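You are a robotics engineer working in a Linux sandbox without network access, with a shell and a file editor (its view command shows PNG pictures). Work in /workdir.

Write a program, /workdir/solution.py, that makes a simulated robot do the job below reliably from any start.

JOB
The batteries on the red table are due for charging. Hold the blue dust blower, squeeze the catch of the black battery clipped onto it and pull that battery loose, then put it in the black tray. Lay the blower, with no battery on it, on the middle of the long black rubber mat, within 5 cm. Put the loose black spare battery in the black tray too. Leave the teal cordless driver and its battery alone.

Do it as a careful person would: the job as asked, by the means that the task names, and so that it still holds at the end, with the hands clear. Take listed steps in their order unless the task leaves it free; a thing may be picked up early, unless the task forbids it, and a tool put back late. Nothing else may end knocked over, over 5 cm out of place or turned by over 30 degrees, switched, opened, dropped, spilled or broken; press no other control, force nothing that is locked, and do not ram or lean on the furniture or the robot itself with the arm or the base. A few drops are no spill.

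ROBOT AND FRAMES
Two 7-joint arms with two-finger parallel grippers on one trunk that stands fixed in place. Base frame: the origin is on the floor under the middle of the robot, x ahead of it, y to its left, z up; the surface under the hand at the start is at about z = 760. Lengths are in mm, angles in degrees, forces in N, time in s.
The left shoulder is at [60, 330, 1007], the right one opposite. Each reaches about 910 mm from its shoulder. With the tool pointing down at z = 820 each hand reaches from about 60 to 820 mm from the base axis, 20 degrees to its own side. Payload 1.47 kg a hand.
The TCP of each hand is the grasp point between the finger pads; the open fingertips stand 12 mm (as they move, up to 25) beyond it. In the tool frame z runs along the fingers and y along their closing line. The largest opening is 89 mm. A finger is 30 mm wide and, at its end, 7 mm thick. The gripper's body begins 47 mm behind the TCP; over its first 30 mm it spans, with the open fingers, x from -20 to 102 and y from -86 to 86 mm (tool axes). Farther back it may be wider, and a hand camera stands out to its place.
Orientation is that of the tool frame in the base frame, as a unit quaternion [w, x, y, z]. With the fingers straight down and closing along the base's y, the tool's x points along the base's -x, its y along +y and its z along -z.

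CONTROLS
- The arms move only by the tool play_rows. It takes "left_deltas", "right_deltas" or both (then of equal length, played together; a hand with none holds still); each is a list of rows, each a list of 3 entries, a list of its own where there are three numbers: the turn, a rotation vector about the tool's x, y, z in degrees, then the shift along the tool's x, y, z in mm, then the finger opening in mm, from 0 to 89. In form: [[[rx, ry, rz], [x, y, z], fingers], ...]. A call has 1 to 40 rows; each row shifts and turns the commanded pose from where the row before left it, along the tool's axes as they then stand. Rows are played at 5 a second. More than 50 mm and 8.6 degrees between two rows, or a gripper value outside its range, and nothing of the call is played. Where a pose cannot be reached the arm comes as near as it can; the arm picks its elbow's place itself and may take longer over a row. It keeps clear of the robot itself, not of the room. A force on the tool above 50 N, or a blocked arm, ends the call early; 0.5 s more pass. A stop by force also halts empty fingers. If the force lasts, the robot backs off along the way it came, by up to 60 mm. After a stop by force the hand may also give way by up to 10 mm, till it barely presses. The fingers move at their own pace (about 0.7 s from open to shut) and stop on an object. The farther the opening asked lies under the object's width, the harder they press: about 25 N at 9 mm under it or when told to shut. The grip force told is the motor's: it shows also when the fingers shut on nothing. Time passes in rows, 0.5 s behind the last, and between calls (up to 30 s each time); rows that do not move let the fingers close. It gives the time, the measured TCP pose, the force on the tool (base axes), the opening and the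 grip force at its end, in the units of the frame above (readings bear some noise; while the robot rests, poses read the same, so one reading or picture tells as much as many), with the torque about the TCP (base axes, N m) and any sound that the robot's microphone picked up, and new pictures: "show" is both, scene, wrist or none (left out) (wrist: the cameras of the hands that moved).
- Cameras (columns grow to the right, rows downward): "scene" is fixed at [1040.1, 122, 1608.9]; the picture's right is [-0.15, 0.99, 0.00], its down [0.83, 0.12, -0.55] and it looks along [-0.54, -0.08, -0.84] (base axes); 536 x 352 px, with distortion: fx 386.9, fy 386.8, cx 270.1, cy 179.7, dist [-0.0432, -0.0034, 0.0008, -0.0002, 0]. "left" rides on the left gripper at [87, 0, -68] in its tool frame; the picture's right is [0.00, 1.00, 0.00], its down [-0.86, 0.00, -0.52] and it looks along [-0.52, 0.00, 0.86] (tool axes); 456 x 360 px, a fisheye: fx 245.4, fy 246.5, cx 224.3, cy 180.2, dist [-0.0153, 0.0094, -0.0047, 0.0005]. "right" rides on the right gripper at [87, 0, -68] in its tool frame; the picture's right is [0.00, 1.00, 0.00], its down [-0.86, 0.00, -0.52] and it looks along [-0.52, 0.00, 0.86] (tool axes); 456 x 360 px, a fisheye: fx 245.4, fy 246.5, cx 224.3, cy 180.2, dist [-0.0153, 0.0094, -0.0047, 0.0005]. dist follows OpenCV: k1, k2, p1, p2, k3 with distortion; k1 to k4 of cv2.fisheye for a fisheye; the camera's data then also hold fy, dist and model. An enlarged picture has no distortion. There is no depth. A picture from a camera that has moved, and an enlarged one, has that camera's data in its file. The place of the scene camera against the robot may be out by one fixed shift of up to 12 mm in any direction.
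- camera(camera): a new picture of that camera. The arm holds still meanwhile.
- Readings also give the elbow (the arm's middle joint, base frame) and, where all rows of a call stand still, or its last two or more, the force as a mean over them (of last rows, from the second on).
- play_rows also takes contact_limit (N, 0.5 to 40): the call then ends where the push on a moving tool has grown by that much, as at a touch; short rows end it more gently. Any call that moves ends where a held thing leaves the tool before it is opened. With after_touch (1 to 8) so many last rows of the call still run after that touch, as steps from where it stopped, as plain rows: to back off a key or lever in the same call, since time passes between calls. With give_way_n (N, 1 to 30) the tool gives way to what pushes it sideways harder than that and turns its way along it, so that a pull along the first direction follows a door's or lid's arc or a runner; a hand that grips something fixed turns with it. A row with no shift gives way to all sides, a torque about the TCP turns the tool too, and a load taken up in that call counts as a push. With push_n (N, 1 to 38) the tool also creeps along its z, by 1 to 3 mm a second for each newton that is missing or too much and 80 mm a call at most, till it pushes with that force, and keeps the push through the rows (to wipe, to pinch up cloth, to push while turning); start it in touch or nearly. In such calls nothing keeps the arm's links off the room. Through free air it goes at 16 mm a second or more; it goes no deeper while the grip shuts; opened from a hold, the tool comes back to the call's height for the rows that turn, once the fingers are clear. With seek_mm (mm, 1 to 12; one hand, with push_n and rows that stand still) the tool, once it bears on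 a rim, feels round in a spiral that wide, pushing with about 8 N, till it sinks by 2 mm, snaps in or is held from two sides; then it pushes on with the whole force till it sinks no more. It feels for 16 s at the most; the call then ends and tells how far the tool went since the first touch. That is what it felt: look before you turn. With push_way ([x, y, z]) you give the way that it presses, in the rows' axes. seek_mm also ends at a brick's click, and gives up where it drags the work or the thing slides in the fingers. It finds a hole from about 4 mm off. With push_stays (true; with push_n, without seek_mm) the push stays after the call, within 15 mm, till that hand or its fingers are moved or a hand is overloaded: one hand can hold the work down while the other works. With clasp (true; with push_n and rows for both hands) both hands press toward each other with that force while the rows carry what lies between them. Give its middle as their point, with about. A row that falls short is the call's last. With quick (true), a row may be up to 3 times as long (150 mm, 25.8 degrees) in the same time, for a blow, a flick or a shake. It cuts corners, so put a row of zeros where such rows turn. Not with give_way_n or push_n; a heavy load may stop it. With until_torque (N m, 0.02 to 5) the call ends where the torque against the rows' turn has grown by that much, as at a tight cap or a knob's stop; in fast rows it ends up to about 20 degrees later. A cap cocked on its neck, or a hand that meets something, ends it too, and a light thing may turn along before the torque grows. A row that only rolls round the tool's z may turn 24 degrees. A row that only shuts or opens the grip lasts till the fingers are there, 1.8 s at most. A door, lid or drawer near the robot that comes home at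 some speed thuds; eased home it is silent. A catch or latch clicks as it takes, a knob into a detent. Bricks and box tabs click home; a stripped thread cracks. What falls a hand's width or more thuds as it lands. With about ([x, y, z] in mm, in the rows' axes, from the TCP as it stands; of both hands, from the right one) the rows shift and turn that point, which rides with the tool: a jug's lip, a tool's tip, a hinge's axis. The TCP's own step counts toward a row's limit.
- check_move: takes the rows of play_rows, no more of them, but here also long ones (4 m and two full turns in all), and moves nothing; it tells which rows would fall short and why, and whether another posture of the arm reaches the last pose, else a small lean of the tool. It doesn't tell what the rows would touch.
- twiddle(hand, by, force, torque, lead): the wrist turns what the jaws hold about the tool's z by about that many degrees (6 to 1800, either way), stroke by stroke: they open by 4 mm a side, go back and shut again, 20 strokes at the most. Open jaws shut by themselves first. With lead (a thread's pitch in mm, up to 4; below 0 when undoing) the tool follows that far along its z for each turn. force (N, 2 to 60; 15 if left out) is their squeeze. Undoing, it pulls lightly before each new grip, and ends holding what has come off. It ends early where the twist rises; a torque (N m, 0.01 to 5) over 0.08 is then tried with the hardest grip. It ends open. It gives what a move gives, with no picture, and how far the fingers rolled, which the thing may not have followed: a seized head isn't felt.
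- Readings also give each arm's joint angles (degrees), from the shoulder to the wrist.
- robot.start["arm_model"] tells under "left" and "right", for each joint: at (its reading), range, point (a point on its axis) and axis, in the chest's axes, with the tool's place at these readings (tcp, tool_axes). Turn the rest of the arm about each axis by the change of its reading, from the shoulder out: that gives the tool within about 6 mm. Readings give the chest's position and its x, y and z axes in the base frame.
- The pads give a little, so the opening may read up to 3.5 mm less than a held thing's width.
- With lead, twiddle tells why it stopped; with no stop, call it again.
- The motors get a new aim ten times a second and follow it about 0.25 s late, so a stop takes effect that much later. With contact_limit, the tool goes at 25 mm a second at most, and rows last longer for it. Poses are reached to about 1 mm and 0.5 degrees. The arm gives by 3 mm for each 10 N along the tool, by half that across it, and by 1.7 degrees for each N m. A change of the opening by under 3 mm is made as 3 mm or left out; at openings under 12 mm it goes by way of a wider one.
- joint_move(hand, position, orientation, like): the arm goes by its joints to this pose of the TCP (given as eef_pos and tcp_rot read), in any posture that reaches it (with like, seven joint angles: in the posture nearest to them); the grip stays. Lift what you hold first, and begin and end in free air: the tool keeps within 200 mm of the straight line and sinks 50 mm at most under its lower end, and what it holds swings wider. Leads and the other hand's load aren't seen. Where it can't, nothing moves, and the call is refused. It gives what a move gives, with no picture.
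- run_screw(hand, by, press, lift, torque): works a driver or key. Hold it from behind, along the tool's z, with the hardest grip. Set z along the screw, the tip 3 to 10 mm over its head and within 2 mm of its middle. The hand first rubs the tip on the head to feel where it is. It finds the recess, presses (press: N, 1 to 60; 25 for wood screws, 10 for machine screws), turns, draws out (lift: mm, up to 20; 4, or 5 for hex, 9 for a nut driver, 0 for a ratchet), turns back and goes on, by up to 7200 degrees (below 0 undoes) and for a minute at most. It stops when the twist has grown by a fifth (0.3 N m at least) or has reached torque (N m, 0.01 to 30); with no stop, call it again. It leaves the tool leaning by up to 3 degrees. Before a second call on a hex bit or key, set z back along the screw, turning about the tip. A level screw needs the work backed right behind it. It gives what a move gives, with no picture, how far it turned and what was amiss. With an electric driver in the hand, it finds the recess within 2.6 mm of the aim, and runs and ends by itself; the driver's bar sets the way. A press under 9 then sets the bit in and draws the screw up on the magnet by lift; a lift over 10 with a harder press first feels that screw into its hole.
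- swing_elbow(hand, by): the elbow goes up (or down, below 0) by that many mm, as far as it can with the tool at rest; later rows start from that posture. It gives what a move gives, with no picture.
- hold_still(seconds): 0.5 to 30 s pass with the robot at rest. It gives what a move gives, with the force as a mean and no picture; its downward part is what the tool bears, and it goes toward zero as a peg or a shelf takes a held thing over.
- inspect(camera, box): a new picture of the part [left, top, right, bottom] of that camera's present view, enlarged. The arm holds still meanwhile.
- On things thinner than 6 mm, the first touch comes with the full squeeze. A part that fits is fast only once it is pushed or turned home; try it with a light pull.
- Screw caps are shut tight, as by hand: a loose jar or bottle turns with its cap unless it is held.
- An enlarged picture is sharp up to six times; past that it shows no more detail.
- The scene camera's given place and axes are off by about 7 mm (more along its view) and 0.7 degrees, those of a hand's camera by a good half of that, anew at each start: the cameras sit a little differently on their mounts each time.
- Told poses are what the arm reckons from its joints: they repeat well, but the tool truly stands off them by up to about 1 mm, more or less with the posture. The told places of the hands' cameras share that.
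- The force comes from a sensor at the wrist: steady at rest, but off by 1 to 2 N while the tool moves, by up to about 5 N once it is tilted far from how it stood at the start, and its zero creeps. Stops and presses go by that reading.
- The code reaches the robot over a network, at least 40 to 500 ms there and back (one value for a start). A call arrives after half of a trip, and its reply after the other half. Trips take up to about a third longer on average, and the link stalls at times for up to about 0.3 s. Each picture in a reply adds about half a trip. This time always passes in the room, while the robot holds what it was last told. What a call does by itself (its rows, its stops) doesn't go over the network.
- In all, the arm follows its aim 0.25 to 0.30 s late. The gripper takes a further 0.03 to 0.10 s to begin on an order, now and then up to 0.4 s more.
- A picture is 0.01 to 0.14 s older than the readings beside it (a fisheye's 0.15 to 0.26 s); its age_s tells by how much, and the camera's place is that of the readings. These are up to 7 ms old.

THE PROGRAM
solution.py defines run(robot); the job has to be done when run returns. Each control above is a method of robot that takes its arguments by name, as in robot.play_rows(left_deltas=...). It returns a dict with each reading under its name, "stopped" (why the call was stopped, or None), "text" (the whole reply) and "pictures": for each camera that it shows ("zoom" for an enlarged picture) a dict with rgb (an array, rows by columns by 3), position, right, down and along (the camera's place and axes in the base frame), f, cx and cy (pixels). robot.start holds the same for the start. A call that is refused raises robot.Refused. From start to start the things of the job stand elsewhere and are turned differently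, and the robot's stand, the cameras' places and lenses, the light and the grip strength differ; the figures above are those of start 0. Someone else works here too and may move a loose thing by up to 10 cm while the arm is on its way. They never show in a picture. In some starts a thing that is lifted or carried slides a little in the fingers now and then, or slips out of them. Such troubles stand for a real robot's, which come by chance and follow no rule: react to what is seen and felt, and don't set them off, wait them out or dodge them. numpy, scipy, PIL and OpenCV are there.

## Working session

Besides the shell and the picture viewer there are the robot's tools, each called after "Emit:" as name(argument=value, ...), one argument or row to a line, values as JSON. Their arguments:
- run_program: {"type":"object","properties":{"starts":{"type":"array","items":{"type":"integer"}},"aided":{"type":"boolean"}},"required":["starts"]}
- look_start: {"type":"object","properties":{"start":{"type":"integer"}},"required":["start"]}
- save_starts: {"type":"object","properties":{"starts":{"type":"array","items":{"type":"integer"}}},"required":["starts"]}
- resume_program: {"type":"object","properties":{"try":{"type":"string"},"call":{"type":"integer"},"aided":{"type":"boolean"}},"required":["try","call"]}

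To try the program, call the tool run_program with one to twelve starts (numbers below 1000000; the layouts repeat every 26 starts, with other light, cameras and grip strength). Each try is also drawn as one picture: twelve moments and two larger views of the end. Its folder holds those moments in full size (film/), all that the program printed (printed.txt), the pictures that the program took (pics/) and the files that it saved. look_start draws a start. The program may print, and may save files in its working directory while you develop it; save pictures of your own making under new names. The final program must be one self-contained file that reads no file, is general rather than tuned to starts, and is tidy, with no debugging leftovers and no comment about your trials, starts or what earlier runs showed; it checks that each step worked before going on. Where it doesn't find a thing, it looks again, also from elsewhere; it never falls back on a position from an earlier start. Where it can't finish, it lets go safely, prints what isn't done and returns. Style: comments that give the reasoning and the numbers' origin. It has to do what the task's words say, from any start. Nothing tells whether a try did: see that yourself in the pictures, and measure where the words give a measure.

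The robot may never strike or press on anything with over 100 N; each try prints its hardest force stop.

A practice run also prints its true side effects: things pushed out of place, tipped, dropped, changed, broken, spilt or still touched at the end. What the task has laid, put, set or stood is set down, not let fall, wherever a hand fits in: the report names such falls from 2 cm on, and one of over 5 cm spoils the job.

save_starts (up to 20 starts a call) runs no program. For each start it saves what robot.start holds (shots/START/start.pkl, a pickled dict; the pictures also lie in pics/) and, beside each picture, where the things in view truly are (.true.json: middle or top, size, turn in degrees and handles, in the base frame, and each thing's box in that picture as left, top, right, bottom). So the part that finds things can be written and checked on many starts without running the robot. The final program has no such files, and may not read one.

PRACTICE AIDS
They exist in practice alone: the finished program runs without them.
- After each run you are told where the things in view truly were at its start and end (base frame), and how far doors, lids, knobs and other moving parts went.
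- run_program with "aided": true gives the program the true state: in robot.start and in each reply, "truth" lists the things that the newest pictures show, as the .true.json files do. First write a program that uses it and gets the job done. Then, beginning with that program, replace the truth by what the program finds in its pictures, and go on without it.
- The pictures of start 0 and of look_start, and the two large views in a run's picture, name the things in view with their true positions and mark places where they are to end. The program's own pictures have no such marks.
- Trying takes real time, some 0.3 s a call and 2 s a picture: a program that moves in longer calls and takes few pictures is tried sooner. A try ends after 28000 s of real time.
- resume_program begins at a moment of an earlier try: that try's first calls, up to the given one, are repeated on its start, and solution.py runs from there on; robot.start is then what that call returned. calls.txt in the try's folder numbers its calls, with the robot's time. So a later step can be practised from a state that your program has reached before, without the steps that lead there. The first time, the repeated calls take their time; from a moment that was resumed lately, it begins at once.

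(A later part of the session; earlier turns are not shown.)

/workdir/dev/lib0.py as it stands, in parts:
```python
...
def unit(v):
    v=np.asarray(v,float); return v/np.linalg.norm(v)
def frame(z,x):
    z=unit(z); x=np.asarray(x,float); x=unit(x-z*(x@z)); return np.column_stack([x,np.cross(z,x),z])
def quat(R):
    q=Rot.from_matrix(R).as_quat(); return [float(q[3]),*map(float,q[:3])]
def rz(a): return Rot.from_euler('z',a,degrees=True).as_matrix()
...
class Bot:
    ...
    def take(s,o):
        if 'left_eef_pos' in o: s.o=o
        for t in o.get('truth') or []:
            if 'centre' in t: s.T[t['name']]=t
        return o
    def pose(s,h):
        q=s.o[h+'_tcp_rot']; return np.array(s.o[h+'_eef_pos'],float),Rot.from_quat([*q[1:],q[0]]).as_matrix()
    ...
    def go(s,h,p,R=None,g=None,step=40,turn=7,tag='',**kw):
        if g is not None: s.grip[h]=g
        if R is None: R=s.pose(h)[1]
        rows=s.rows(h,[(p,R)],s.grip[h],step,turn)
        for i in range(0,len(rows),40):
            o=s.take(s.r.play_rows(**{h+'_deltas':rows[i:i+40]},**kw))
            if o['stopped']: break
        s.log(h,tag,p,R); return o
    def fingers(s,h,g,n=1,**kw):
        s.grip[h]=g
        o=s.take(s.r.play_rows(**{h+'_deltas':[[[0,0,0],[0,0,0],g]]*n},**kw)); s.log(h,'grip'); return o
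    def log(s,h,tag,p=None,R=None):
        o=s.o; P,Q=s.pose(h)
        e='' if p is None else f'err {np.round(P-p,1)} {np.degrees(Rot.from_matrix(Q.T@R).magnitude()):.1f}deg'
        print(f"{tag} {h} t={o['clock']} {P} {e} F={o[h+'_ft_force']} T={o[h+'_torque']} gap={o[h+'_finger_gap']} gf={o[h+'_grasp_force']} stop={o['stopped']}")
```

View /workdir/dev/m.png

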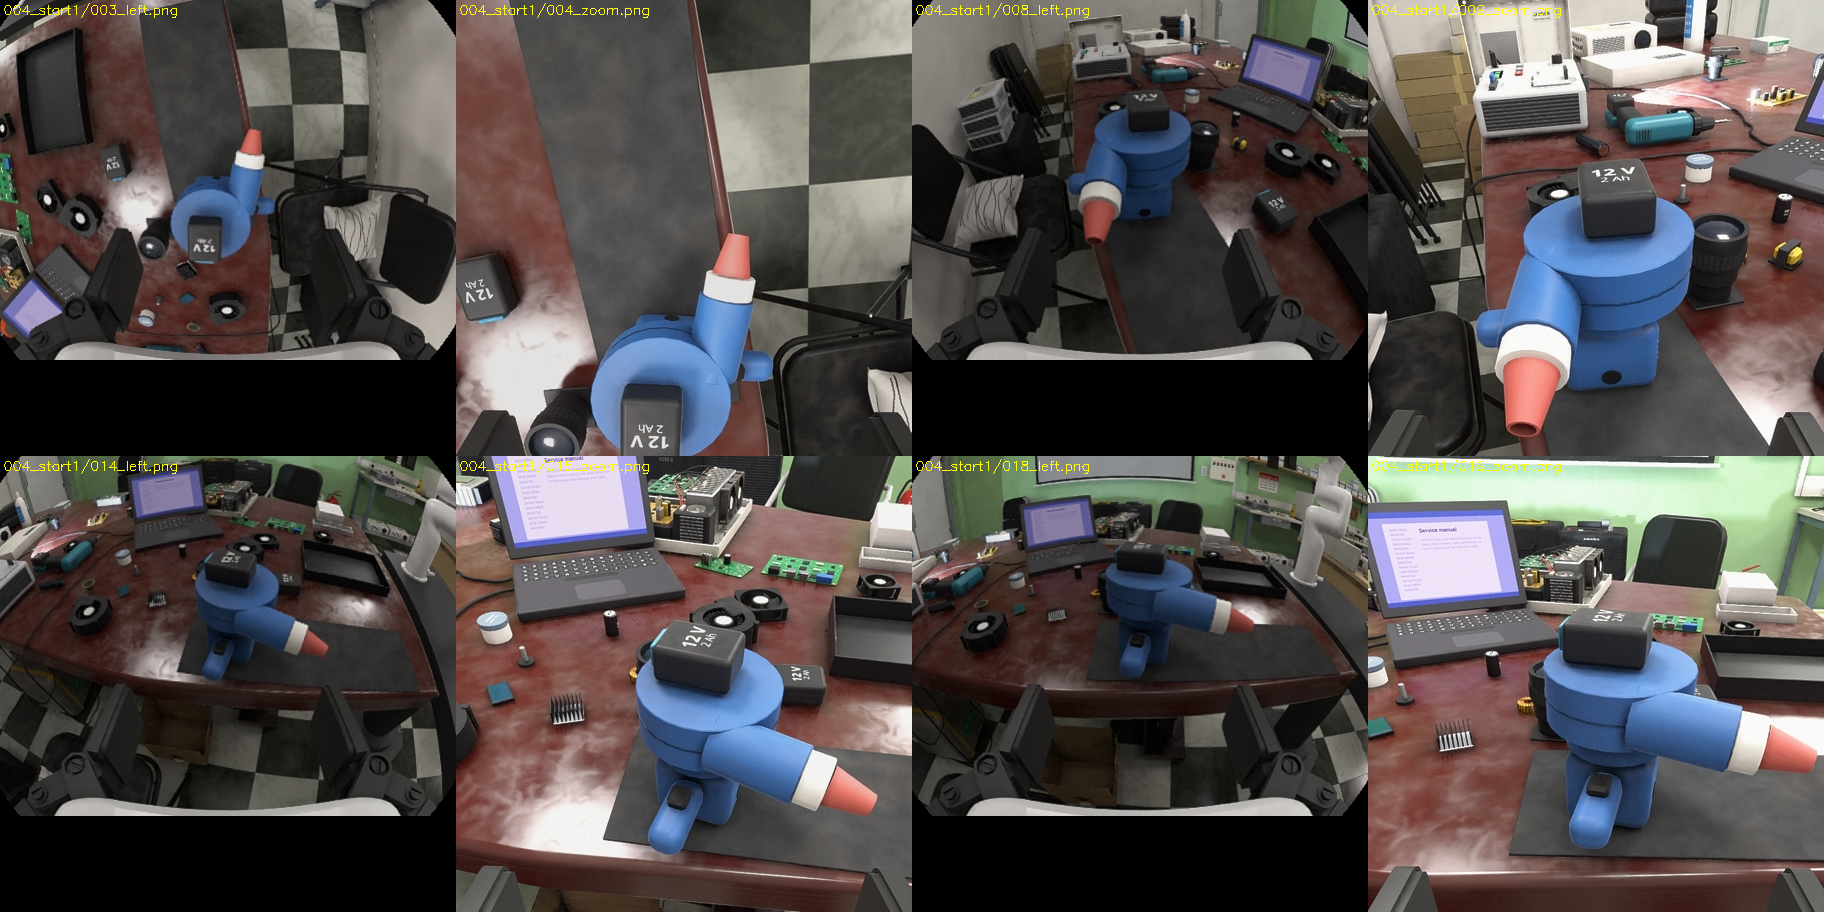

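```bash
cd /workdir; cat > dev/cam.py <<'E'
import json,cv2,numpy as np
def load(path):
    d=json.load(open(path.replace('.png','.json')))
    for k in('position','right','down','along'): d[k]=np.array(d[k],float)
    d['rgb']=cv2.imread(path)[:,:,::-1].copy(); return d
def project(c,P):
    P=np.asarray(P,float)-c['position']; x,y,z=P@c['right'],P@c['down'],P@c['along']
    k=c.get('dist')
    if c.get('model')=='fisheye':
        r=np.hypot(x,y)+1e-9; t=np.arctan2(r,z); t2=t*t
        s=t*(1+t2*(k[0]+t2*(k[1]+t2*(k[2]+t2*k[3]))))/r; x,y=x*s,y*s
    else:
        x,y=x/z,y/z
        if k is not None:
            r2=x*x+y*y; s=1+r2*(k[0]+r2*(k[1]+r2*k[4]))
            x,y=x*s+2*k[2]*x*y+k[3]*(r2+2*x*x),y*s+k[2]*(r2+2*y*y)+2*k[3]*x*y
    return np.stack([c['cx']+c['f']*x,c['cy']+c.get('fy',c['f'])*y],-1)
E
cat > dev/wire.py <<'E'
import sys; sys.path.insert(0,'dev')
from cam import *; from lib0 import *
def circ(c,ax,r):
    R=frame(ax,[.3,.2,.9] if abs(ax[2])<.5 else [1,0,0]); t=np.linspace(0,2*np.pi,40)
    return np.array(c)+r*(np.outer(np.cos(t),R[:,0])+np.outer(np.sin(t),R[:,1]))
def box(lo,hi):
    L=[]
    for z in(lo[2],hi[2]): L.append(np.array([[lo[0],lo[1],z],[hi[0],lo[1],z],[hi[0],hi[1],z],[lo[0],hi[1],z],[lo[0],lo[1],z]]))
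    for x in(lo[0],hi[0]):
        for y in(lo[1],hi[1]): L.append(np.array([[x,y,lo[2]],[x,y,hi[2]]]))
    return L
n0=np.array([-21,43,881.]); na=unit([-np.cos(np.radians(12)),np.sin(np.radians(12)),0])
L=box([-34,-26,909],[34,26,943])+[circ([-10,4,z],[0,0,1],62) for z in(910,866)]
L+=box([-48,-34,763],[28,42,845])+box([-26,42,806],[4,128,834])
L+=[circ(n0+na*s,na,r) for s,r in((0,23),(90,23),(92,20),(110,20),(110,15),(143,8))]
ims=[]
for f,o in(('004_start1/pics/004',(700,171)),('004_start1/pics/009',(700,171)),('004_start1/pics/015',(700,171)),('004_start1/pics/019',(700,171))):
    c=load(f'runs/{f}_zoom.png'); k=3.5
    im=cv2.resize(c['rgb'][:,:,::-1],None,fx=k,fy=k,interpolation=cv2.INTER_CUBIC); al=[]
    for l in L:
        uv=(project(c,l@rz(-8).T+[*o,0])+.5)*k-.5; al.append(uv)
        cv2.polylines(im,[np.int32(uv*16)],False,(0,255,255),1,cv2.LINE_AA,4)
    al=np.vstack(al); m=(al.min(0)+al.max(0))/2
    ims.append(cv2.getRectSubPix(im,(950,950),tuple(m)))
cv2.imwrite('dev/m.png',np.vstack([np.hstack(ims[:2]),np.hstack(ims[2:])]))
E
python3 dev/wire.py; cat runs/004_start1/pics/004_zoom.json
```

```text
{"position": [499.7, 218.5, 1246.9], "right": [0.0917, 0.9957, 0.0097], "down": [0.9426, -0.0898, 0.3218], "along": [0.3213, -0.0204, -0.9468], "f": 421.3, "cx": 228.6, "cy": 321.4, "age_s": 0.183}
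```

View /workdir/dev/m.png

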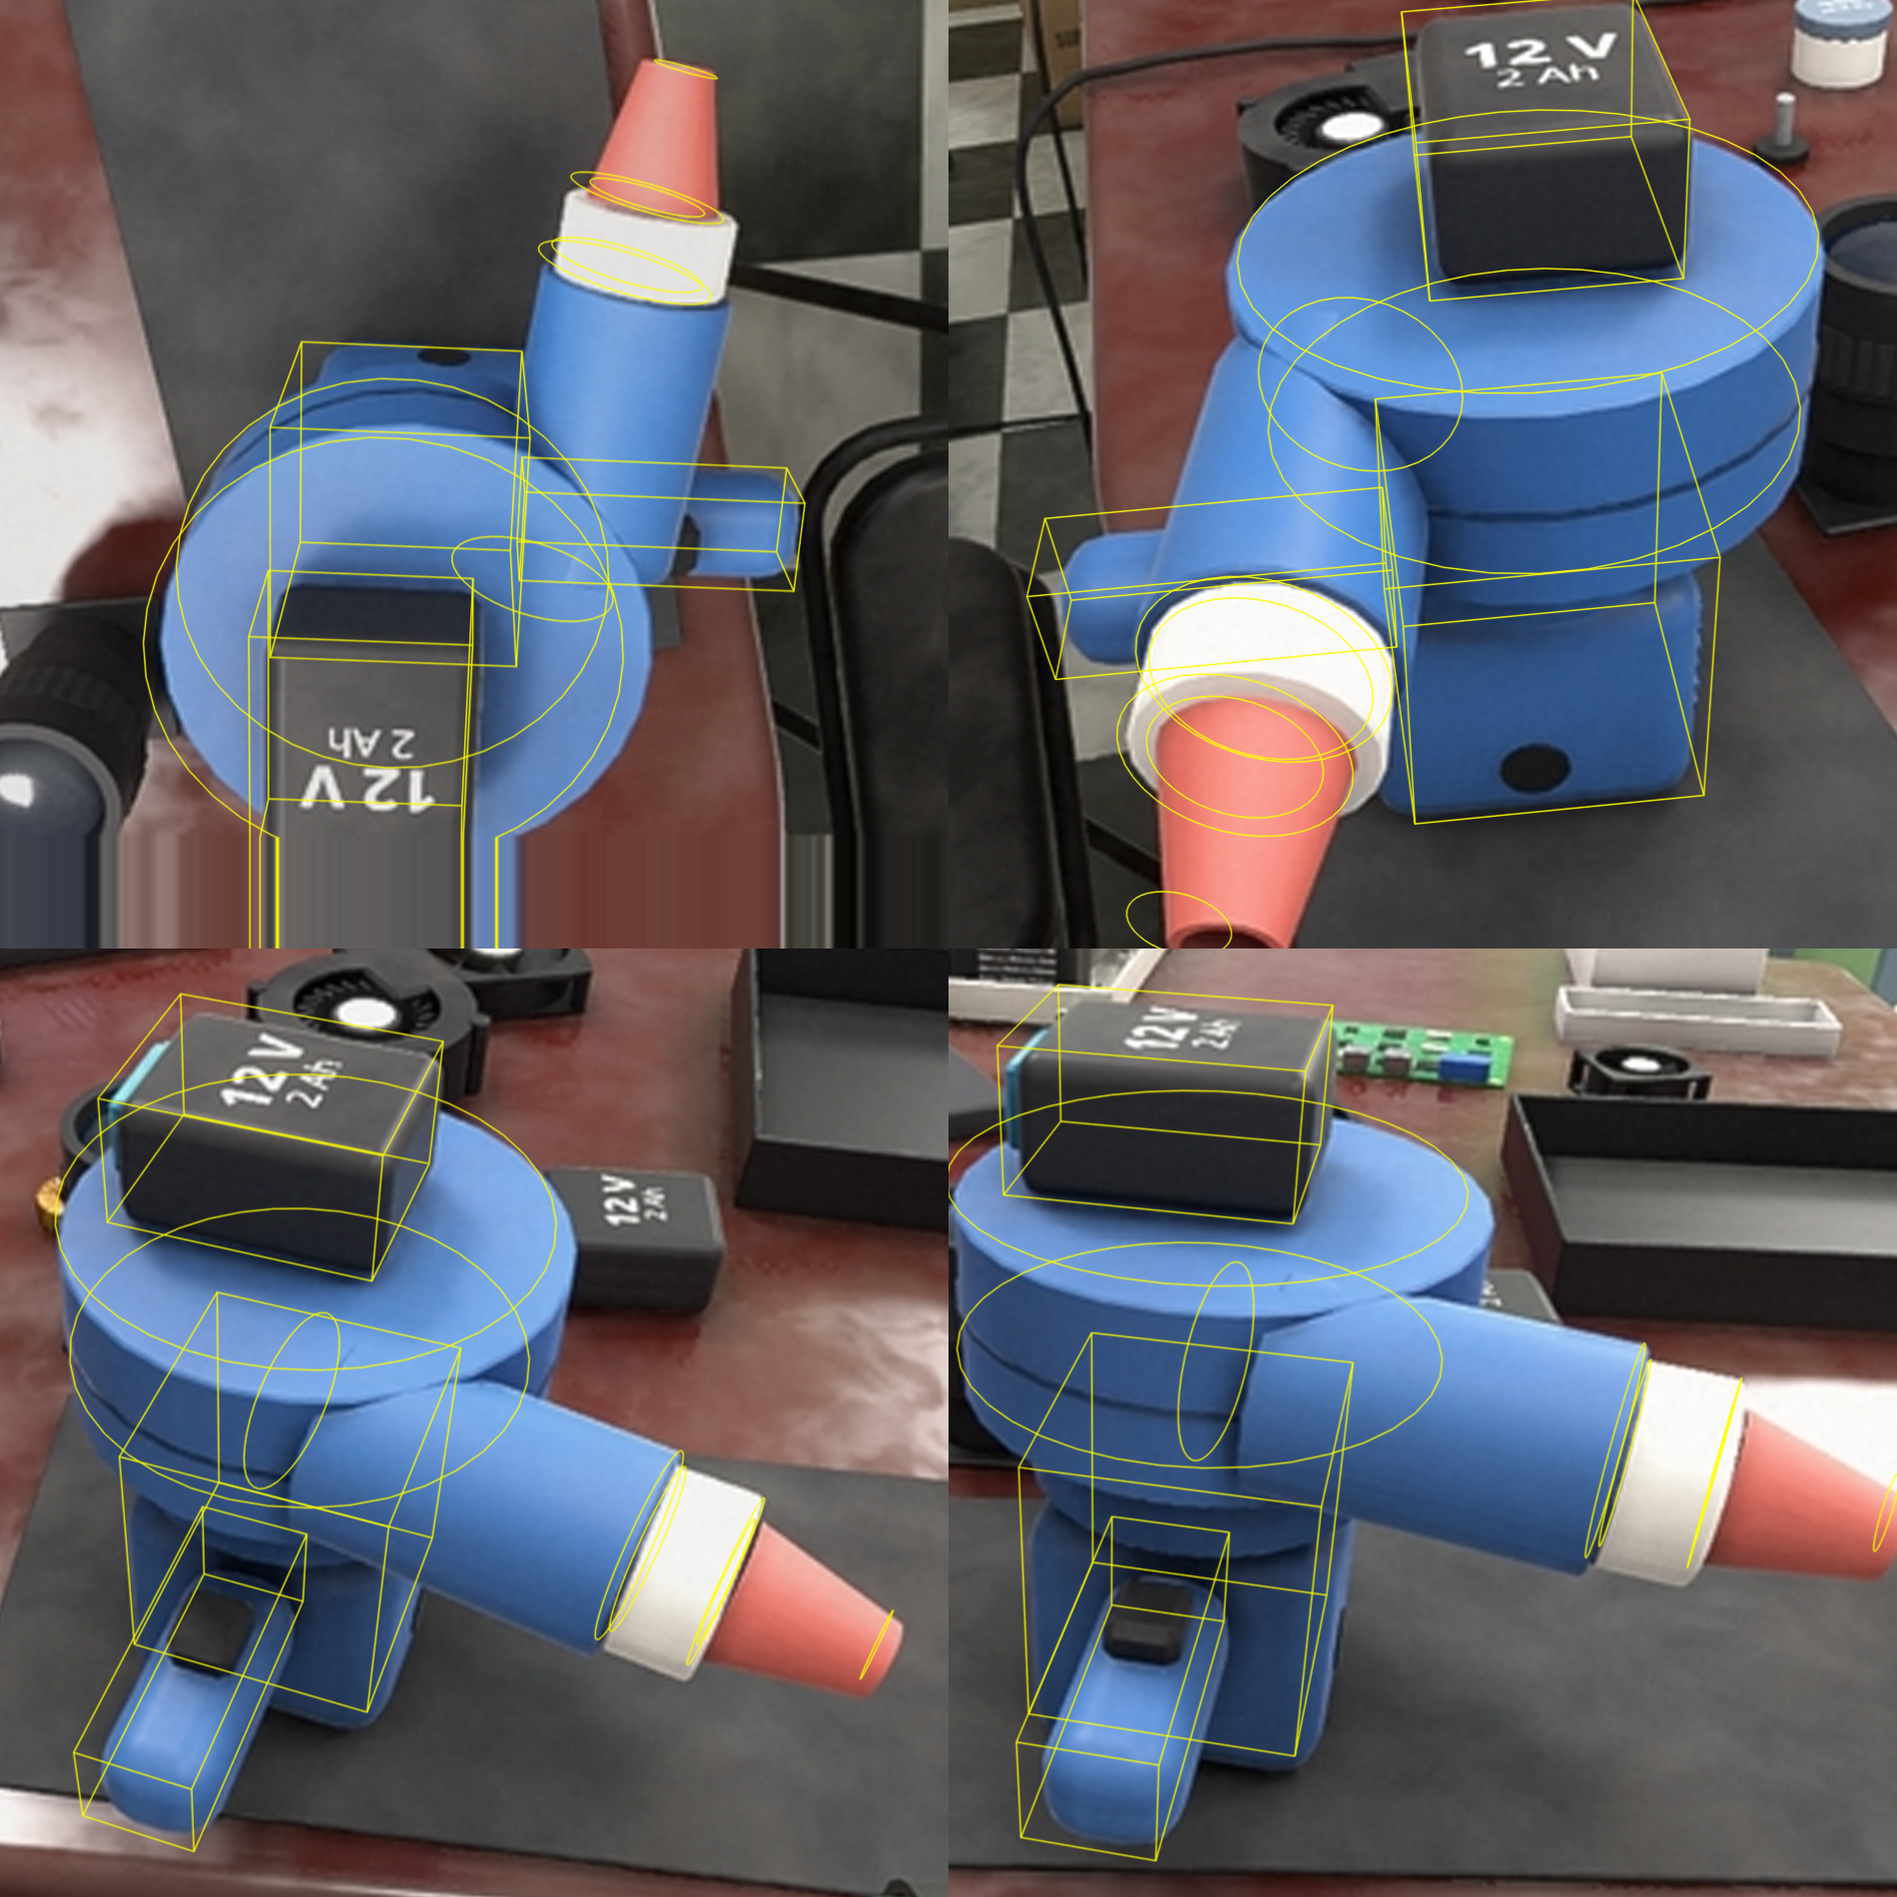

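```bash
cd /workdir; cat > dev/e2.py <<'E'
def spin(b,h,deg,p=None):
    p0,R0=b.pose(h); n=math.ceil(abs(deg)/20)
    rows=[[[0,0,-deg/n],[0,0,0],b.grip[h]]]*n
    b.take(b.r.play_rows(**{h+'_deltas':rows})); b.log(h,'spin')
def run(robot):
    b=Bot(robot)
    c=np.array(b.T['blower battery pack']['centre']); c[2]=0; A=rz(-8)
    U,V,Z=A.T
    b.go('left',[550,330,1080],frame(-Z,[-1,0,0]))
    spin(b,'left',262); print(b.o['left_joint angles'])
    t=np.radians(15)
    R=frame(-Z*np.cos(t)-V*np.sin(t),V)
    P=c+A@[-12,114,820]
    b.go('left',P-R[:,2]*120,R,60,show='wrist'); print(b.o['left_joint angles'])
    b.go('left',P,R,60,step=15,contact_limit=8,show='both')
    b.take(robot.hold_still(seconds=.5)); b.log('left','still')
    b.fingers('left',0,3,show='both')
    for dz in(3,6,10,15,25,40):
        b.go('left',P+Z*dz,R,step=4)
        b.take(robot.hold_still(seconds=.5)); b.log('left','still')
        b.take(robot.camera(camera='scene')); print(b.T['dust blower'])
    robot.camera(camera='left')
E
cat dev/lib0.py dev/e2.py > solution.py
```

```text
(no output)
```

Emit:
run_program(
  starts=[4],
  aided=true,
)

```text
start 4: the program ran to its end; ended at 34 s after 25 calls; force stops 0; side effects: blower is still touched; picture: runs/005_start4/film.png
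truly, at the start (base frame, mm): dust blower middle [650.0, 214.0, 836.0], turned -98.0 degrees; blower battery pack middle [700.0, 171.0, 926.0], turned -98.0 degrees; ticket tray top [420.0, -170.0, 763.0], turned -90.0 degrees; rubber bench mat middle [535.0, 165.0, 761.0], turned -86.0 degrees; spare battery pack middle [624.0, -24.0, 777.0], turned 71.0 degrees; ticket tray middle [420.0, -170.0, 777.0], turned -90.0 degrees; spare battery pack release catch middle [589.0, -12.0, 778.0], turned to -0.0 degrees (shut 0.0, open 14.0)
truly, at the end (base frame, mm): dust blower middle [649.0, 205.0, 854.0], turned -98.0 degrees; blower battery pack middle [696.0, 134.0, 927.0], turned -98.0 degrees; ticket tray top [420.0, -170.0, 763.0], turned -90.0 degrees; rubber bench mat middle [535.0, 165.0, 761.0], turned -86.0 degrees; spare battery pack middle [624.0, -24.0, 777.0], turned 71.0 degrees; dust blower trigger middle [698.0, 243.0, 870.0], slid to -0.0 (shut 0.0, open 5.0); blower battery pack release catch middle [732.0, 129.0, 928.0], turned to -0.0 degrees (shut 0.0, open 14.0); projection lens middle [770.0, 45.0, 802.0], turned -90.0 degrees; heat sink middle [890.0, 90.0, 771.0], turned 24.0 degrees; spare battery pack release catch middle [589.0, -12.0, 778.0], turned to -0.0 degrees (shut 0.0, open 14.0); ring choke middle [820.0, -10.0, 766.0], turned -90.0 degrees; lamp blower middle [1035.0, 180.0, 777.0], turned 10.0 degrees; ticket tray middle [420.0, -170.0, 777.0], turned -90.0 degrees; dichroic mirror middle [1000.0, 70.0, 763.0], turned -50.0 degrees; transformer middle [800.0, -70.0, 773.0], turned -60.0 degrees; levelling foot middle [1000.0, -10.0, 774.0], turned -90.0 degrees
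truly, parts that move: spare battery pack release catch turns from 0 (shut) to 14 (open) degrees: -0 at the start, -0 to -0 on the way, -0 at the end; blower battery pack release catch turns from 0 (shut) to 14 (open) degrees: -0 at the start, -0 to -0 on the way, -0 at the end; dust blower trigger slides from 0 (shut) to 5 (open) mm: -0 at the start, -0 to -0 on the way, -0 at the end
t t=16.7 [704.3 285.2 819.3]  F=[0.1, -0.1, 0.3] T=[0.01, 0.03, -0.01] gap=59.9 gf=0.1 stop=None
grip left t=18.4 [704.4 285.2 819.3]  F=[-0.1, -0.2, 0.0] T=[0.09, -0.02, -0.08] gap=31.9 gf=27.6 stop=None
 left t=19.5 [703.6 285.5 820.1] err [-0.4 -0.1 -2.9] 0.3deg F=[1.3, -2.3, -4.2] T=[-0.01, -0.09, 0.32] gap=31.9 gf=28.0 stop=None
still left t=20.6 [703.7 285.6 820.3]  F=[1.6, -2.3, -4.0] T=[0.15, -0.06, 0.26] gap=31.9 gf=28.6 stop=None
{'name': 'dust blower', 'centre': [649.0, 214.0, 837.0], 'size': [184.0, 216.0, 147.0], 'yaw': -98.0, 'tilt': 0, 'foot_top_z': [763.0, 911.0]}
 left t=22.0 [703.6 284.8 825. ] err [-0.4 -0.8 -1. ] 1.0deg F=[-0.7, -2.0, -8.4] T=[0.57, -0.01, 0.01] gap=31.9 gf=27.8 stop=None
still left t=23.2 [703.9 286.  826.8]  F=[0.6, -1.1, -7.4] T=[0.49, 0.06, 0.07] gap=31.9 gf=28.1 stop=None
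{'name': 'dust blower', 'centre': [649.0, 213.0, 840.0], 'size': [184.0, 216.0, 147.0], 'yaw': -98.0, 'tilt': 3, 'foot_top_z': [761.0, 918.0]}
 left t=24.3 [704.4 284.4 831.4] err [ 0.4 -1.2  1.4] 0.8deg F=[-0.4, -3.0, -5.6] T=[0.14, 0.06, -0.03] gap=31.9 gf=28.5 stop=None
still left t=25.4 [704.4 284.5 831.5]  F=[-0.8, -2.3, -5.5] T=[0.12, 0.02, -0.03] gap=31.9 gf=28.0 stop=None
{'name': 'dust blower', 'centre': [649.0, 210.0, 842.0], 'size': [184.0, 216.0, 147.0], 'yaw': -98.0, 'tilt': 6, 'foot_top_z': [760.0, 924.0]}
 left t=26.5 [703.8 285.1 833.3] err [-0.2 -0.5 -1.7] 0.2deg F=[-0.9, -2.6, -6.8] T=[0.32, -0.05, -0.06] gap=31.9 gf=27.8 stop=None
still left t=27.6 [703.8 285.2 833.6]  F=[-0.7, -2.5, -6.4] T=[0.31, -0.01, -0.08] gap=31.9 gf=28.3 stop=None
{'name': 'dust blower', 'centre': [649.0, 210.0, 843.0], 'size': [184.0, 216.0, 147.0], 'yaw': -98.0, 'tilt': 6, 'foot_top_z': [760.0, 926.0]}
 left t=29.1 [703.4 285.6 845.7] err [-0.6  0.   0.7] 0.3deg F=[-0.4, -3.7, -5.4] T=[0.11, 0.01, 0.02] gap=31.9 gf=28.1 stop=None
still left t=30.2 [703.4 285.8 845.8]  F=[-0.2, -3.7, -5.0] T=[0.16, 0.04, 0.01] gap=31.9 gf=27.6 stop=None
{'name': 'dust blower', 'centre': [649.0, 208.0, 849.0], 'size': [184.0, 216.0, 147.0], 'yaw': -98.0, 'tilt': 13, 'foot_top_z': [757.0, 940.0]}
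 left t=32.0 [704.3 284.9 860.7] err [ 0.3 -0.7  0.7] 0.3deg F=[-0.8, -3.9, -5.0] T=[0.16, 0.0, 0.01] gap=31.9 gf=27.4 stop=None
still left t=33.1 [704.4 284.9 860.8]  F=[-0.3, -3.6, -4.8] T=[0.18, 0.05, -0.01] gap=31.9 gf=27.7 stop=None
{'name': 'dust blower', 'centre': [649.0, 205.0, 854.0], 'size': [184.0, 216.0, 147.0], 'yaw': -98.0, 'tilt': 20, 'foot_top_z': [754.0, 955.0]}
```

```bash
cd /workdir; cat >> dev/lib0.py <<'E'
def spin(b,h,deg):
    n=math.ceil(abs(deg)/20)
    b.take(b.r.play_rows(**{h+'_deltas':[[[0,0,-deg/n],[0,0,0],b.grip[h]]]*n}))
def still(b,h,tag='still'):
    b.take(b.r.hold_still(seconds=.5)); b.log(h,tag)
def tell(b,*names):
    b.take(b.r.camera(camera='scene'))
    for n in names or('dust blower','blower battery pack'):
        t=b.T.get(n,{}); print('   ',n,t.get('centre'),t.get('yaw'),t.get('tilt'),t.get('now'))
E
cat > dev/e3.py <<'E'
def run(robot):
    b=Bot(robot)
    c=np.array(b.T['blower battery pack']['centre']); c[2]=0; A=rz(-8)
    U,V,Z=A.T
    R=frame(-Z,-U); P=c+A@[-5,0,932]
    b.go('left',[550,250,1080],R); b.go('left',P+Z*60,R); b.go('left',P,R,step=15); still(b,'left')
    b.fingers('left',0,2); b.go('left',P+Z*15,R,step=5); still(b,'left'); tell(b)
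    d=np.array([-170,-50,0]); b.go('left',P+Z*15+d,R,step=20); still(b,'left')
    b.go('left',P+d,R,step=5); b.fingers('left',89); b.go('left',P+d+Z*120,R); tell(b)
    b.go('left',[520,330,1080],frame(-Z,[-1,0,0]))
    spin(b,'left',262)
    c=np.array(b.T['blower battery pack']['centre']); c[2]=0; A=rz(b.T['blower battery pack']['yaw']+90); U,V,Z=A.T
    t=np.radians(25)
    R=frame(-Z*np.cos(t)-V*np.sin(t),V)
    P=c+A@[-12,112,818]
    b.go('left',P-R[:,2]*120,R,60); print(b.o['left_joint angles'])
    b.go('left',P,R,60,step=15)
    b.fingers('left',0,2)
    t=np.radians(10)
    R=frame(-Z*np.cos(t)+V*np.sin(t),-V); P=c+A@[2.5,0,927]
    b.go('right',P-R[:,2]*100,R,show='both'); print(b.o['right_joint angles'])
    b.go('right',P,R,step=15,show='both'); still(b,'right')
    b.fingers('right',0,2,show='both'); b.log('left','')
    tell(b,'dust blower','blower battery pack','blower battery pack release catch')
    for dz in(2,4,6,9,12,16,22,30):
        o=b.go('right',P+Z*dz,R,step=2); b.log('left','   '); tell(b)
        if o['stopped']: break
    print(o['text'])
E
cat dev/lib0.py dev/e3.py > solution.py
```

```text
(no output)
```

Emit:
run_program(
  starts=[4],
  aided=true,
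)

```text
start 4: the program ran to its end; ended at 60 s after 42 calls; force stops 0; side effects: blower is still touched; picture: runs/006_start4/film.png
truly, at the start (base frame, mm): dust blower middle [650.0, 214.0, 836.0], turned -98.0 degrees; blower battery pack middle [700.0, 171.0, 926.0], turned -98.0 degrees; ticket tray top [420.0, -170.0, 763.0], turned -90.0 degrees; rubber bench mat middle [535.0, 165.0, 761.0], turned -86.0 degrees; spare battery pack middle [624.0, -24.0, 777.0], turned 71.0 degrees; ticket tray middle [420.0, -170.0, 777.0], turned -90.0 degrees; spare battery pack release catch middle [589.0, -12.0, 778.0], turned to -0.0 degrees (shut 0.0, open 14.0)
truly, at the end (base frame, mm): dust blower middle [479.0, 166.0, 836.0], turned -98.0 degrees; blower battery pack middle [530.0, 124.0, 927.0], turned -98.0 degrees; ticket tray top [420.0, -170.0, 763.0], turned -90.0 degrees; rubber bench mat middle [535.0, 163.0, 761.0], turned -86.0 degrees; spare battery pack middle [624.0, -24.0, 777.0], turned 71.0 degrees; dust blower trigger middle [529.0, 207.0, 836.0], slid to -0.0 (shut 0.0, open 5.0); blower battery pack release catch middle [566.0, 119.0, 928.0], turned to -0.0 degrees (shut 0.0, open 14.0); spare battery pack release catch middle [589.0, -12.0, 778.0], turned to -0.0 degrees (shut 0.0, open 14.0); projection lens middle [770.0, 45.0, 802.0], turned -90.0 degrees; ticket tray middle [420.0, -170.0, 777.0], turned -90.0 degrees; ring choke middle [820.0, -10.0, 766.0], turned -90.0 degrees; lamp blower middle [723.0, -154.0, 777.0], turned -50.0 degrees; heat sink middle [890.0, 90.0, 771.0], turned 24.0 degrees; transformer middle [800.0, -70.0, 773.0], turned -60.0 degrees; axial fan middle [670.0, -251.0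, 771.0], turned -70.0 degrees
truly, parts that move: spare battery pack release catch turns from 0 (shut) to 14 (open) degrees: -0 at the start, -0 to -0 on the way, -0 at the end; blower battery pack release catch turns from 0 (shut) to 14 (open) degrees: -0 at the start, -0 to -0 on the way, -0 at the end; dust blower trigger slides from 0 (shut) to 5 (open) mm: -0 at the start, -0 to -0 on the way, -0 at the end
.3 817.5]  F=[1.6, 4.8, 0.2] T=[0.03, 0.11, 0.1] gap=31.9 gf=27.8 stop=None
    dust blower [479.0, 166.0, 836.0] -98.0 0 None
    blower battery pack [530.0, 124.0, 927.0] -98.0 0 None
 right t=55.7 [510.8  97.8 982.6] err [-20.7 -23.9  43.6] 7.5deg F=[-0.7, 0.3, 0.1] T=[-0.06, -0.1, 0.01] gap=0.0 gf=22.4 stop=None
    left t=55.7 [533.6 238.3 817.4]  F=[1.9, 4.7, 0.3] T=[0.04, 0.17, 0.09] gap=31.9 gf=27.6 stop=None
    dust blower [479.0, 166.0, 836.0] -98.0 0 None
    blower battery pack [530.0, 124.0, 926.0] -98.0 0 None
 right t=57.2 [510.7  99.1 979.4] err [-20.8 -22.6  36.4] 7.5deg F=[-0.5, 0.1, -0.1] T=[-0.03, -0.07, 0.02] gap=0.0 gf=22.6 stop=None
    left t=57.2 [533.6 238.3 817.4]  F=[-2.1, 5.2, -0.1] T=[0.13, -0.26, -0.16] gap=31.9 gf=27.5 stop=None
    dust blower [479.0, 166.0, 836.0] -98.0 0 None
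    blower battery pack [530.0, 124.0, 926.0] -98.0 0 None
 right t=58.7 [509.8 101.5 976.3] err [-21.7 -20.2  27.3] 7.7deg F=[-0.4, 0.1, -0.1] T=[-0.01, -0.06, 0.02] gap=0.0 gf=22.6 stop=None
    left t=58.7 [533.6 238.3 817.4]  F=[-0.2, 5.0, 0.2] T=[0.09, -0.34, 0.07] gap=31.9 gf=28.1 stop=None
    dust blower [479.0, 166.0, 836.0] -98.0 0 None
    blower battery pack [530.0, 124.0, 926.0] -98.0 0 None
 right t=60.0 [509.7 102.6 974.6] err [-21.8 -19.1  17.6] 7.1deg F=[-0.7, 0.0, 0.3] T=[-0.02, -0.1, 0.01] gap=0.0 gf=22.9 stop=None
    left t=60.0 [533.7 238.3 817.3]  F=[-0.7, 5.0, 0.1] T=[0.14, 0.11, -0.17] gap=31.9 gf=28.1 stop=None
    dust blower [479.0, 166.0, 836.0] -98.0 0 None
    blower battery pack [530.0, 124.0, 926.0] -98.0 0 None
clock: 60.0
left_eef_pos: [533.7, 238.3, 817.3]
left_tcp_rot: [0.14, 0.736, 0.643, -0.16]
left_ft_force: [-0.7, 5.0, 0.1]
left_torque: [0.14, 0.11, -0.17]
left_finger_gap: 31.9
left_grasp_force: 28.1
left_joint angles: [-113.8, -97.5, 77.2, 118.1, 106.1, 125.1, 37.9]
left_elbow: [225.1, 82.9, 979.9]
right_eef_pos: [509.7, 102.6, 974.6]
right_tcp_rot: [0.076, -0.606, 0.79, 0.055]
right_ft_force: [-0.7, 0.0, 0.3]
right_torque: [-0.02, -0.1, 0.01]
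right_finger_gap: 0.0
right_grasp_force: 22.9
right_joint angles: [175.2, -84.7, -65.5, 83.0, -88.7, 104.1, -175.5]
right_elbow: [353.0, -305.7, 1055.9]
right hand out of reach, approached as far as the arm can: row 2 (row 2: joint 1, 7 at its end (1 is at the shoulder); short by 3.0 mm and 1.0 degrees)
right joints allow a turn about the tool's z of: [70.0, 0.0]
chest position: [-0.0, 0.0, 1007.0]
chest axes: [[1.0, 0.0, 0.0], [0.0, 1.0, -0.0001], [0.0, 0.0001, 1.0]]
```

```bash
cd /workdir; head -32 runs/006_start4/printed.txt | cut -c1-250
```

```text
 left t=3.8 [ 550.5  250.6 1080.8] err [0.5 0.6 0.8] 0.2deg F=[0.0, 0.3, 0.0] T=[-0.03, -0.01, 0.0] gap=88.8 gf=0.1 stop=None
 left t=6.3 [693.8 171.3 992.9] err [-1.2 -0.4  0.9] 0.2deg F=[0.1, -0.2, 0.0] T=[0.03, 0.02, 0.01] gap=88.8 gf=0.0 stop=None
 left t=8.8 [695.6 171.4 931.4] err [ 0.6 -0.3 -0.6] 0.2deg F=[0.1, -0.2, -0.1] T=[0.03, 0.01, 0.0] gap=88.8 gf=0.1 stop=None
still left t=9.9 [695.6 171.4 931.5]  F=[0.0, -0.2, -0.1] T=[0.02, 0.0, 0.0] gap=88.8 gf=0.0 stop=None
grip left t=11.4 [695.5 171.1 931.9]  F=[-0.1, -0.2, 2.4] T=[0.01, 0.04, 0.0] gap=52.1 gf=27.9 stop=None
 left t=13.1 [696.2 171.9 945.9] err [ 1.2  0.2 -1.1] 0.6deg F=[-0.1, 0.2, -11.5] T=[-0.2, -0.14, 0.0] gap=52.1 gf=28.1 stop=None
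still left t=14.2 [696.1 171.4 946. ]  F=[-0.2, 0.1, -11.3] T=[-0.23, -0.15, -0.01] gap=52.1 gf=27.9 stop=None
    dust blower [650.0, 213.0, 850.0] -97.0 0 None
    blower battery pack [701.0, 172.0, 941.0] -97.0 0 None
 left t=17.1 [524.1 122.  946.5] err [-0.9  0.3 -0.5] 0.3deg F=[0.8, -0.4, -11.5] T=[-0.14, -0.08, -0.03] gap=52.1 gf=27.9 stop=None
still left t=18.3 [523.9 122.9 946.7]  F=[-0.1, 0.1, -11.2] T=[-0.23, -0.12, -0.01] gap=52.1 gf=28.5 stop=None
 left t=19.6 [525.  121.3 932.1] err [-0.  -0.4  0.1] 0.3deg F=[0.1, -0.2, -11.0] T=[-0.19, -0.09, 0.01] gap=52.1 gf=28.2 stop=None
grip left t=20.6 [525.3 121.2 932.1]  F=[-0.2, 0.1, 0.2] T=[-0.02, -0.02, 0.0] gap=88.8 gf=0.0 stop=None
 left t=21.9 [ 524.9  122.1 1052.6] err [-0.1  0.4  0.6] 0.1deg F=[0.1, -0.4, 0.1] T=[0.04, 0.02, -0.01] gap=88.8 gf=0.0 stop=None
    dust blower [478.0, 164.0, 836.0] -98.0 0 None
    blower battery pack [529.0, 122.0, 926.0] -98.0 0 None
 left t=24.1 [ 519.2  330.2 1079.6] err [-0.8  0.2 -0.4] 0.4deg F=[0.3, -0.2, 0.2] T=[0.03, 0.06, -0.02] gap=88.8 gf=0.0 stop=None
 left t=30.9 [539.2 283.8 927.4] err [-0.6 -1.   0.6] 0.7deg F=[0.1, 0.3, 0.1] T=[-0.06, 0.01, 0.0] gap=59.9 gf=0.1 stop=None
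[-130.8, -98.7, 58.3, 109.0, 105.0, 145.0, 35.5]
 left t=33.4 [533.5 236.2 817.8] err [ 0.8  1.6 -0.2] 0.2deg F=[0.0, -0.1, 0.0] T=[0.0, -0.01, -0.01] gap=59.9 gf=0.1 stop=None
grip left t=34.9 [533.3 236.4 817.8]  F=[-2.8, 0.1, 0.1] T=[0.13, -0.3, -0.11] gap=31.9 gf=27.5 stop=None
 right t=39.3 [ 511.    79.8 1036.4] err [-18.1 -24.7  10.9] 10.0deg F=[-0.2, -0.2, 0.1] T=[0.0, -0.04, 0.03] gap=88.8 gf=0.1 stop=None
[175.1, -75.4, -65.4, 76.2, -80.6, 107.6, -175.3]
 right t=40.3 [ 510.4   81.9 1028.8] err [-21.1 -39.8 101.8] 9.6deg F=[-0.5, 0.2, 0.0] T=[-0.03, -0.08, 0.02] gap=88.8 gf=0.0 stop=None
still right t=41.6 [ 510.4   82.  1029. ]  F=[-0.3, 0.2, 0.0] T=[-0.04, -0.05, 0.02] gap=88.8 gf=0.1 stop=None
grip right t=43.3 [ 510.3   82.2 1029. ]  F=[-0.4, 0.3, -0.1] T=[-0.04, -0.07, 0.01] gap=0.0 gf=22.9 stop=None
 left t=43.3 [533.3 237.8 817.6]  F=[1.6, 3.6, 0.0] T=[0.04, 0.12, 0.13] gap=31.9 gf=27.8 stop=None
    dust blower [479.0, 166.0, 836.0] -98.0 0 None
    blower battery pack [529.0, 123.0, 926.0] -98.0 0 None
    blower battery pack release catch [566.0, 118.0, 927.0] None None -0.0
 right t=47.6 [ 511.3   88.7 1007.7] err [-20.2 -33.   78.7] 8.5deg F=[-0.6, 0.1, 0.0] T=[-0.02, -0.09, 0.0] gap=0.0 gf=22.6 stop=None
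    left t=47.6 [533.4 238.1 817.6]  F=[2.0, 4.8, 0.0] T=[0.0, 0.15, 0.12] gap=31.9 gf=28.1 stop=None
```

View /workdir/runs/006_start4/film.png

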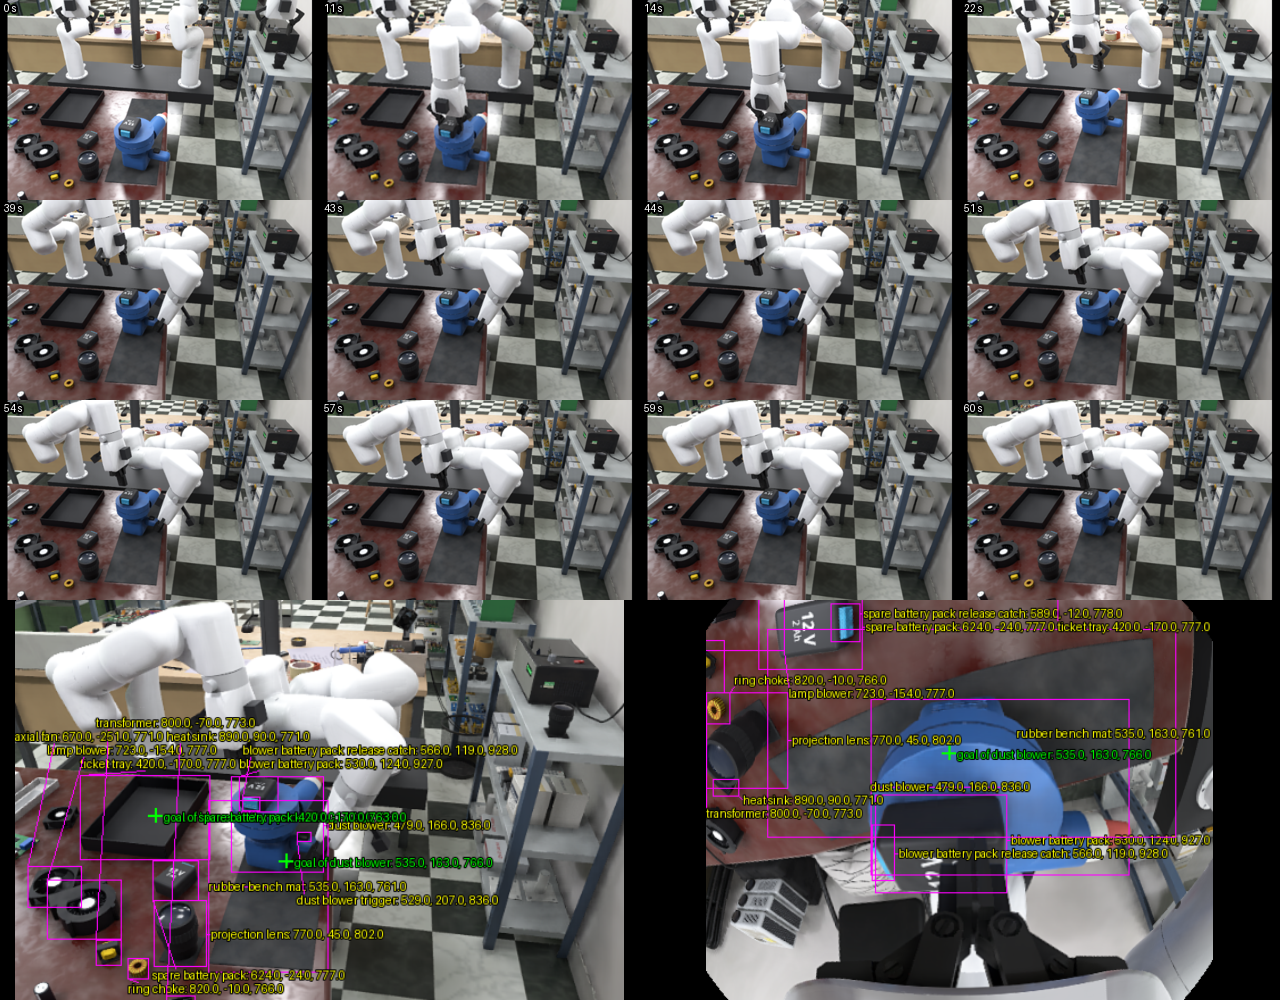

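```bash
cd /workdir; cat >> dev/lib0.py <<'E'
class Kin:
    def __init__(s,start,h):
        m=start['arm_model'][h]; C=np.array(start['chest axes'],float).T; c=np.array(start['chest position'],float)
        s.at=np.array(m['at']); s.rng=np.array(m['range']); s.pt=np.array(m['point'])@C.T+c; s.ax=np.array(m['axis'])@C.T
        s.ax/=np.linalg.norm(s.ax,axis=1)[:,None]
        s.tcp=C@m['tcp']+c; s.R=C@np.array(m['tool_axes']).T
    def fk(s,q):
        Rs=Rot.from_rotvec(s.ax*np.radians(np.asarray(q)-s.at)[:,None]).as_matrix()
        R=np.eye(3); t=np.zeros(3); P=[];A=[]
        for i in range(7):
            P.append(R@s.pt[i]+t); A.append(R@s.ax[i])
            t=t+R@(s.pt[i]-Rs[i]@s.pt[i]); R=R@Rs[i]
        return R@s.tcp+t,R@s.R,np.array(P),np.array(A)
    def ik(s,p,R,q0,pref=None,it=80):
        q=np.array(q0,float); pref=q.copy() if pref is None else np.array(pref,float)
        for k in range(it):
            t,Q,P,A=s.fk(q)
            e=np.r_[(p-t)/300,Rot.from_matrix(R@Q.T).as_rotvec()]
            J=np.vstack([np.cross(A,t-P).T/300,A.T])
            Ji=J.T@np.linalg.inv(J@J.T+1e-3*np.eye(6))
            d=Ji@e
            if k<it-15: d=d+.2*(np.eye(7)-Ji@J)@np.radians(pref-q)
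            d*=min(1,.3/(np.abs(d).max()+1e-9))
            q=np.clip(q+np.degrees(d),s.rng[:,0]+3,s.rng[:,1]-3)
        t,Q,P,A=s.fk(q)
        return q,np.linalg.norm(p-t),np.degrees(Rot.from_matrix(R@Q.T).magnitude()),P
def posture(b,h,p,R,pref=None):
    K=Kin(b.r.start if 'arm_model' in b.r.start else b.m,h); best=None
    side=1 if h=='left' else -1
    az=math.degrees(math.atan2(p[1]-330*side,p[0]-60))
    for j7 in(-120,0,120):
        q0=np.array([-az*side,10,0,90,0,90,j7]) if pref is None else np.array([*pref[:6],j7])
        q,e,a,P=K.ik(np.array(p,float),R,q0)
        c=e+3*a+abs(q[6])/100+np.abs(q[:6]-q0[:6]).sum()/100
        if best is None or c<best[0]: best=(c,q,e,a,P)
    return best[1:]
def jgo(b,h,p,R,pref=None):
    q,e,a,P=posture(b,h,p,R,pref); print('ik',q.round(),round(e,1),round(a,1))
    o=b.take(b.r.joint_move(hand=h,position=[float(x) for x in p],orientation=quat(R),like=q.tolist())); b.log(h,'jgo',p,R); print('   ',o[h+'_joint angles'],o[h+'_elbow'])
E
cat > dev/e3.py <<'E'
def run(robot):
    b=Bot(robot)
    c=np.array(b.T['blower battery pack']['centre']); c[2]=0; A=rz(-8)
    U,V,Z=A.T
    R=frame(-Z,-U); P=c+A@[-5,0,932]
    jgo(b,'left',[550,250,1080],R); b.go('left',P+Z*60,R); b.go('left',P,R,step=15)
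    b.fingers('left',0,2); b.go('left',P+Z*15,R,step=5)
    d=np.array([-140,-40,0]); b.go('left',P+Z*15+d,R,step=20)
    b.go('left',P+d,R,step=5); b.fingers('left',89); b.go('left',P+d+Z*120,R); tell(b)
    c=np.array(b.T['blower battery pack']['centre']); c[2]=0; A=rz(b.T['blower battery pack']['yaw']+90); U,V,Z=A.T
    t=np.radians(25)
    R=frame(-Z*np.cos(t)-V*np.sin(t),V)
    P=c+A@[-12,112,818]
    jgo(b,'left',P-R[:,2]*280,R)
    b.go('left',P-R[:,2]*120,R,60); print(b.o['left_joint angles'])
    b.go('left',P,R,60,step=15)
    b.fingers('left',0,2)
    t=np.radians(10)
    R=frame(-Z*np.cos(t)+V*np.sin(t),-V); P=c+A@[2.5,0,927]
    jgo(b,'right',[400,-100,1080],R)
    b.go('right',P-R[:,2]*100,R,show='both'); print(b.o['right_joint angles'])
    b.go('right',P,R,step=15,show='both'); still(b,'right')
    b.fingers('right',0,2,show='both'); b.log('left','')
    tell(b,'dust blower','blower battery pack','blower battery pack release catch')
    for dz in(2,4,6,9,12,16,22,30):
        o=b.go('right',P+Z*dz,R,step=2); b.log('left','   '); tell(b)
        if o['stopped']: break
    print(o['text'])
E
cat dev/lib0.py dev/e3.py > solution.py
```

```text
(no output)
```

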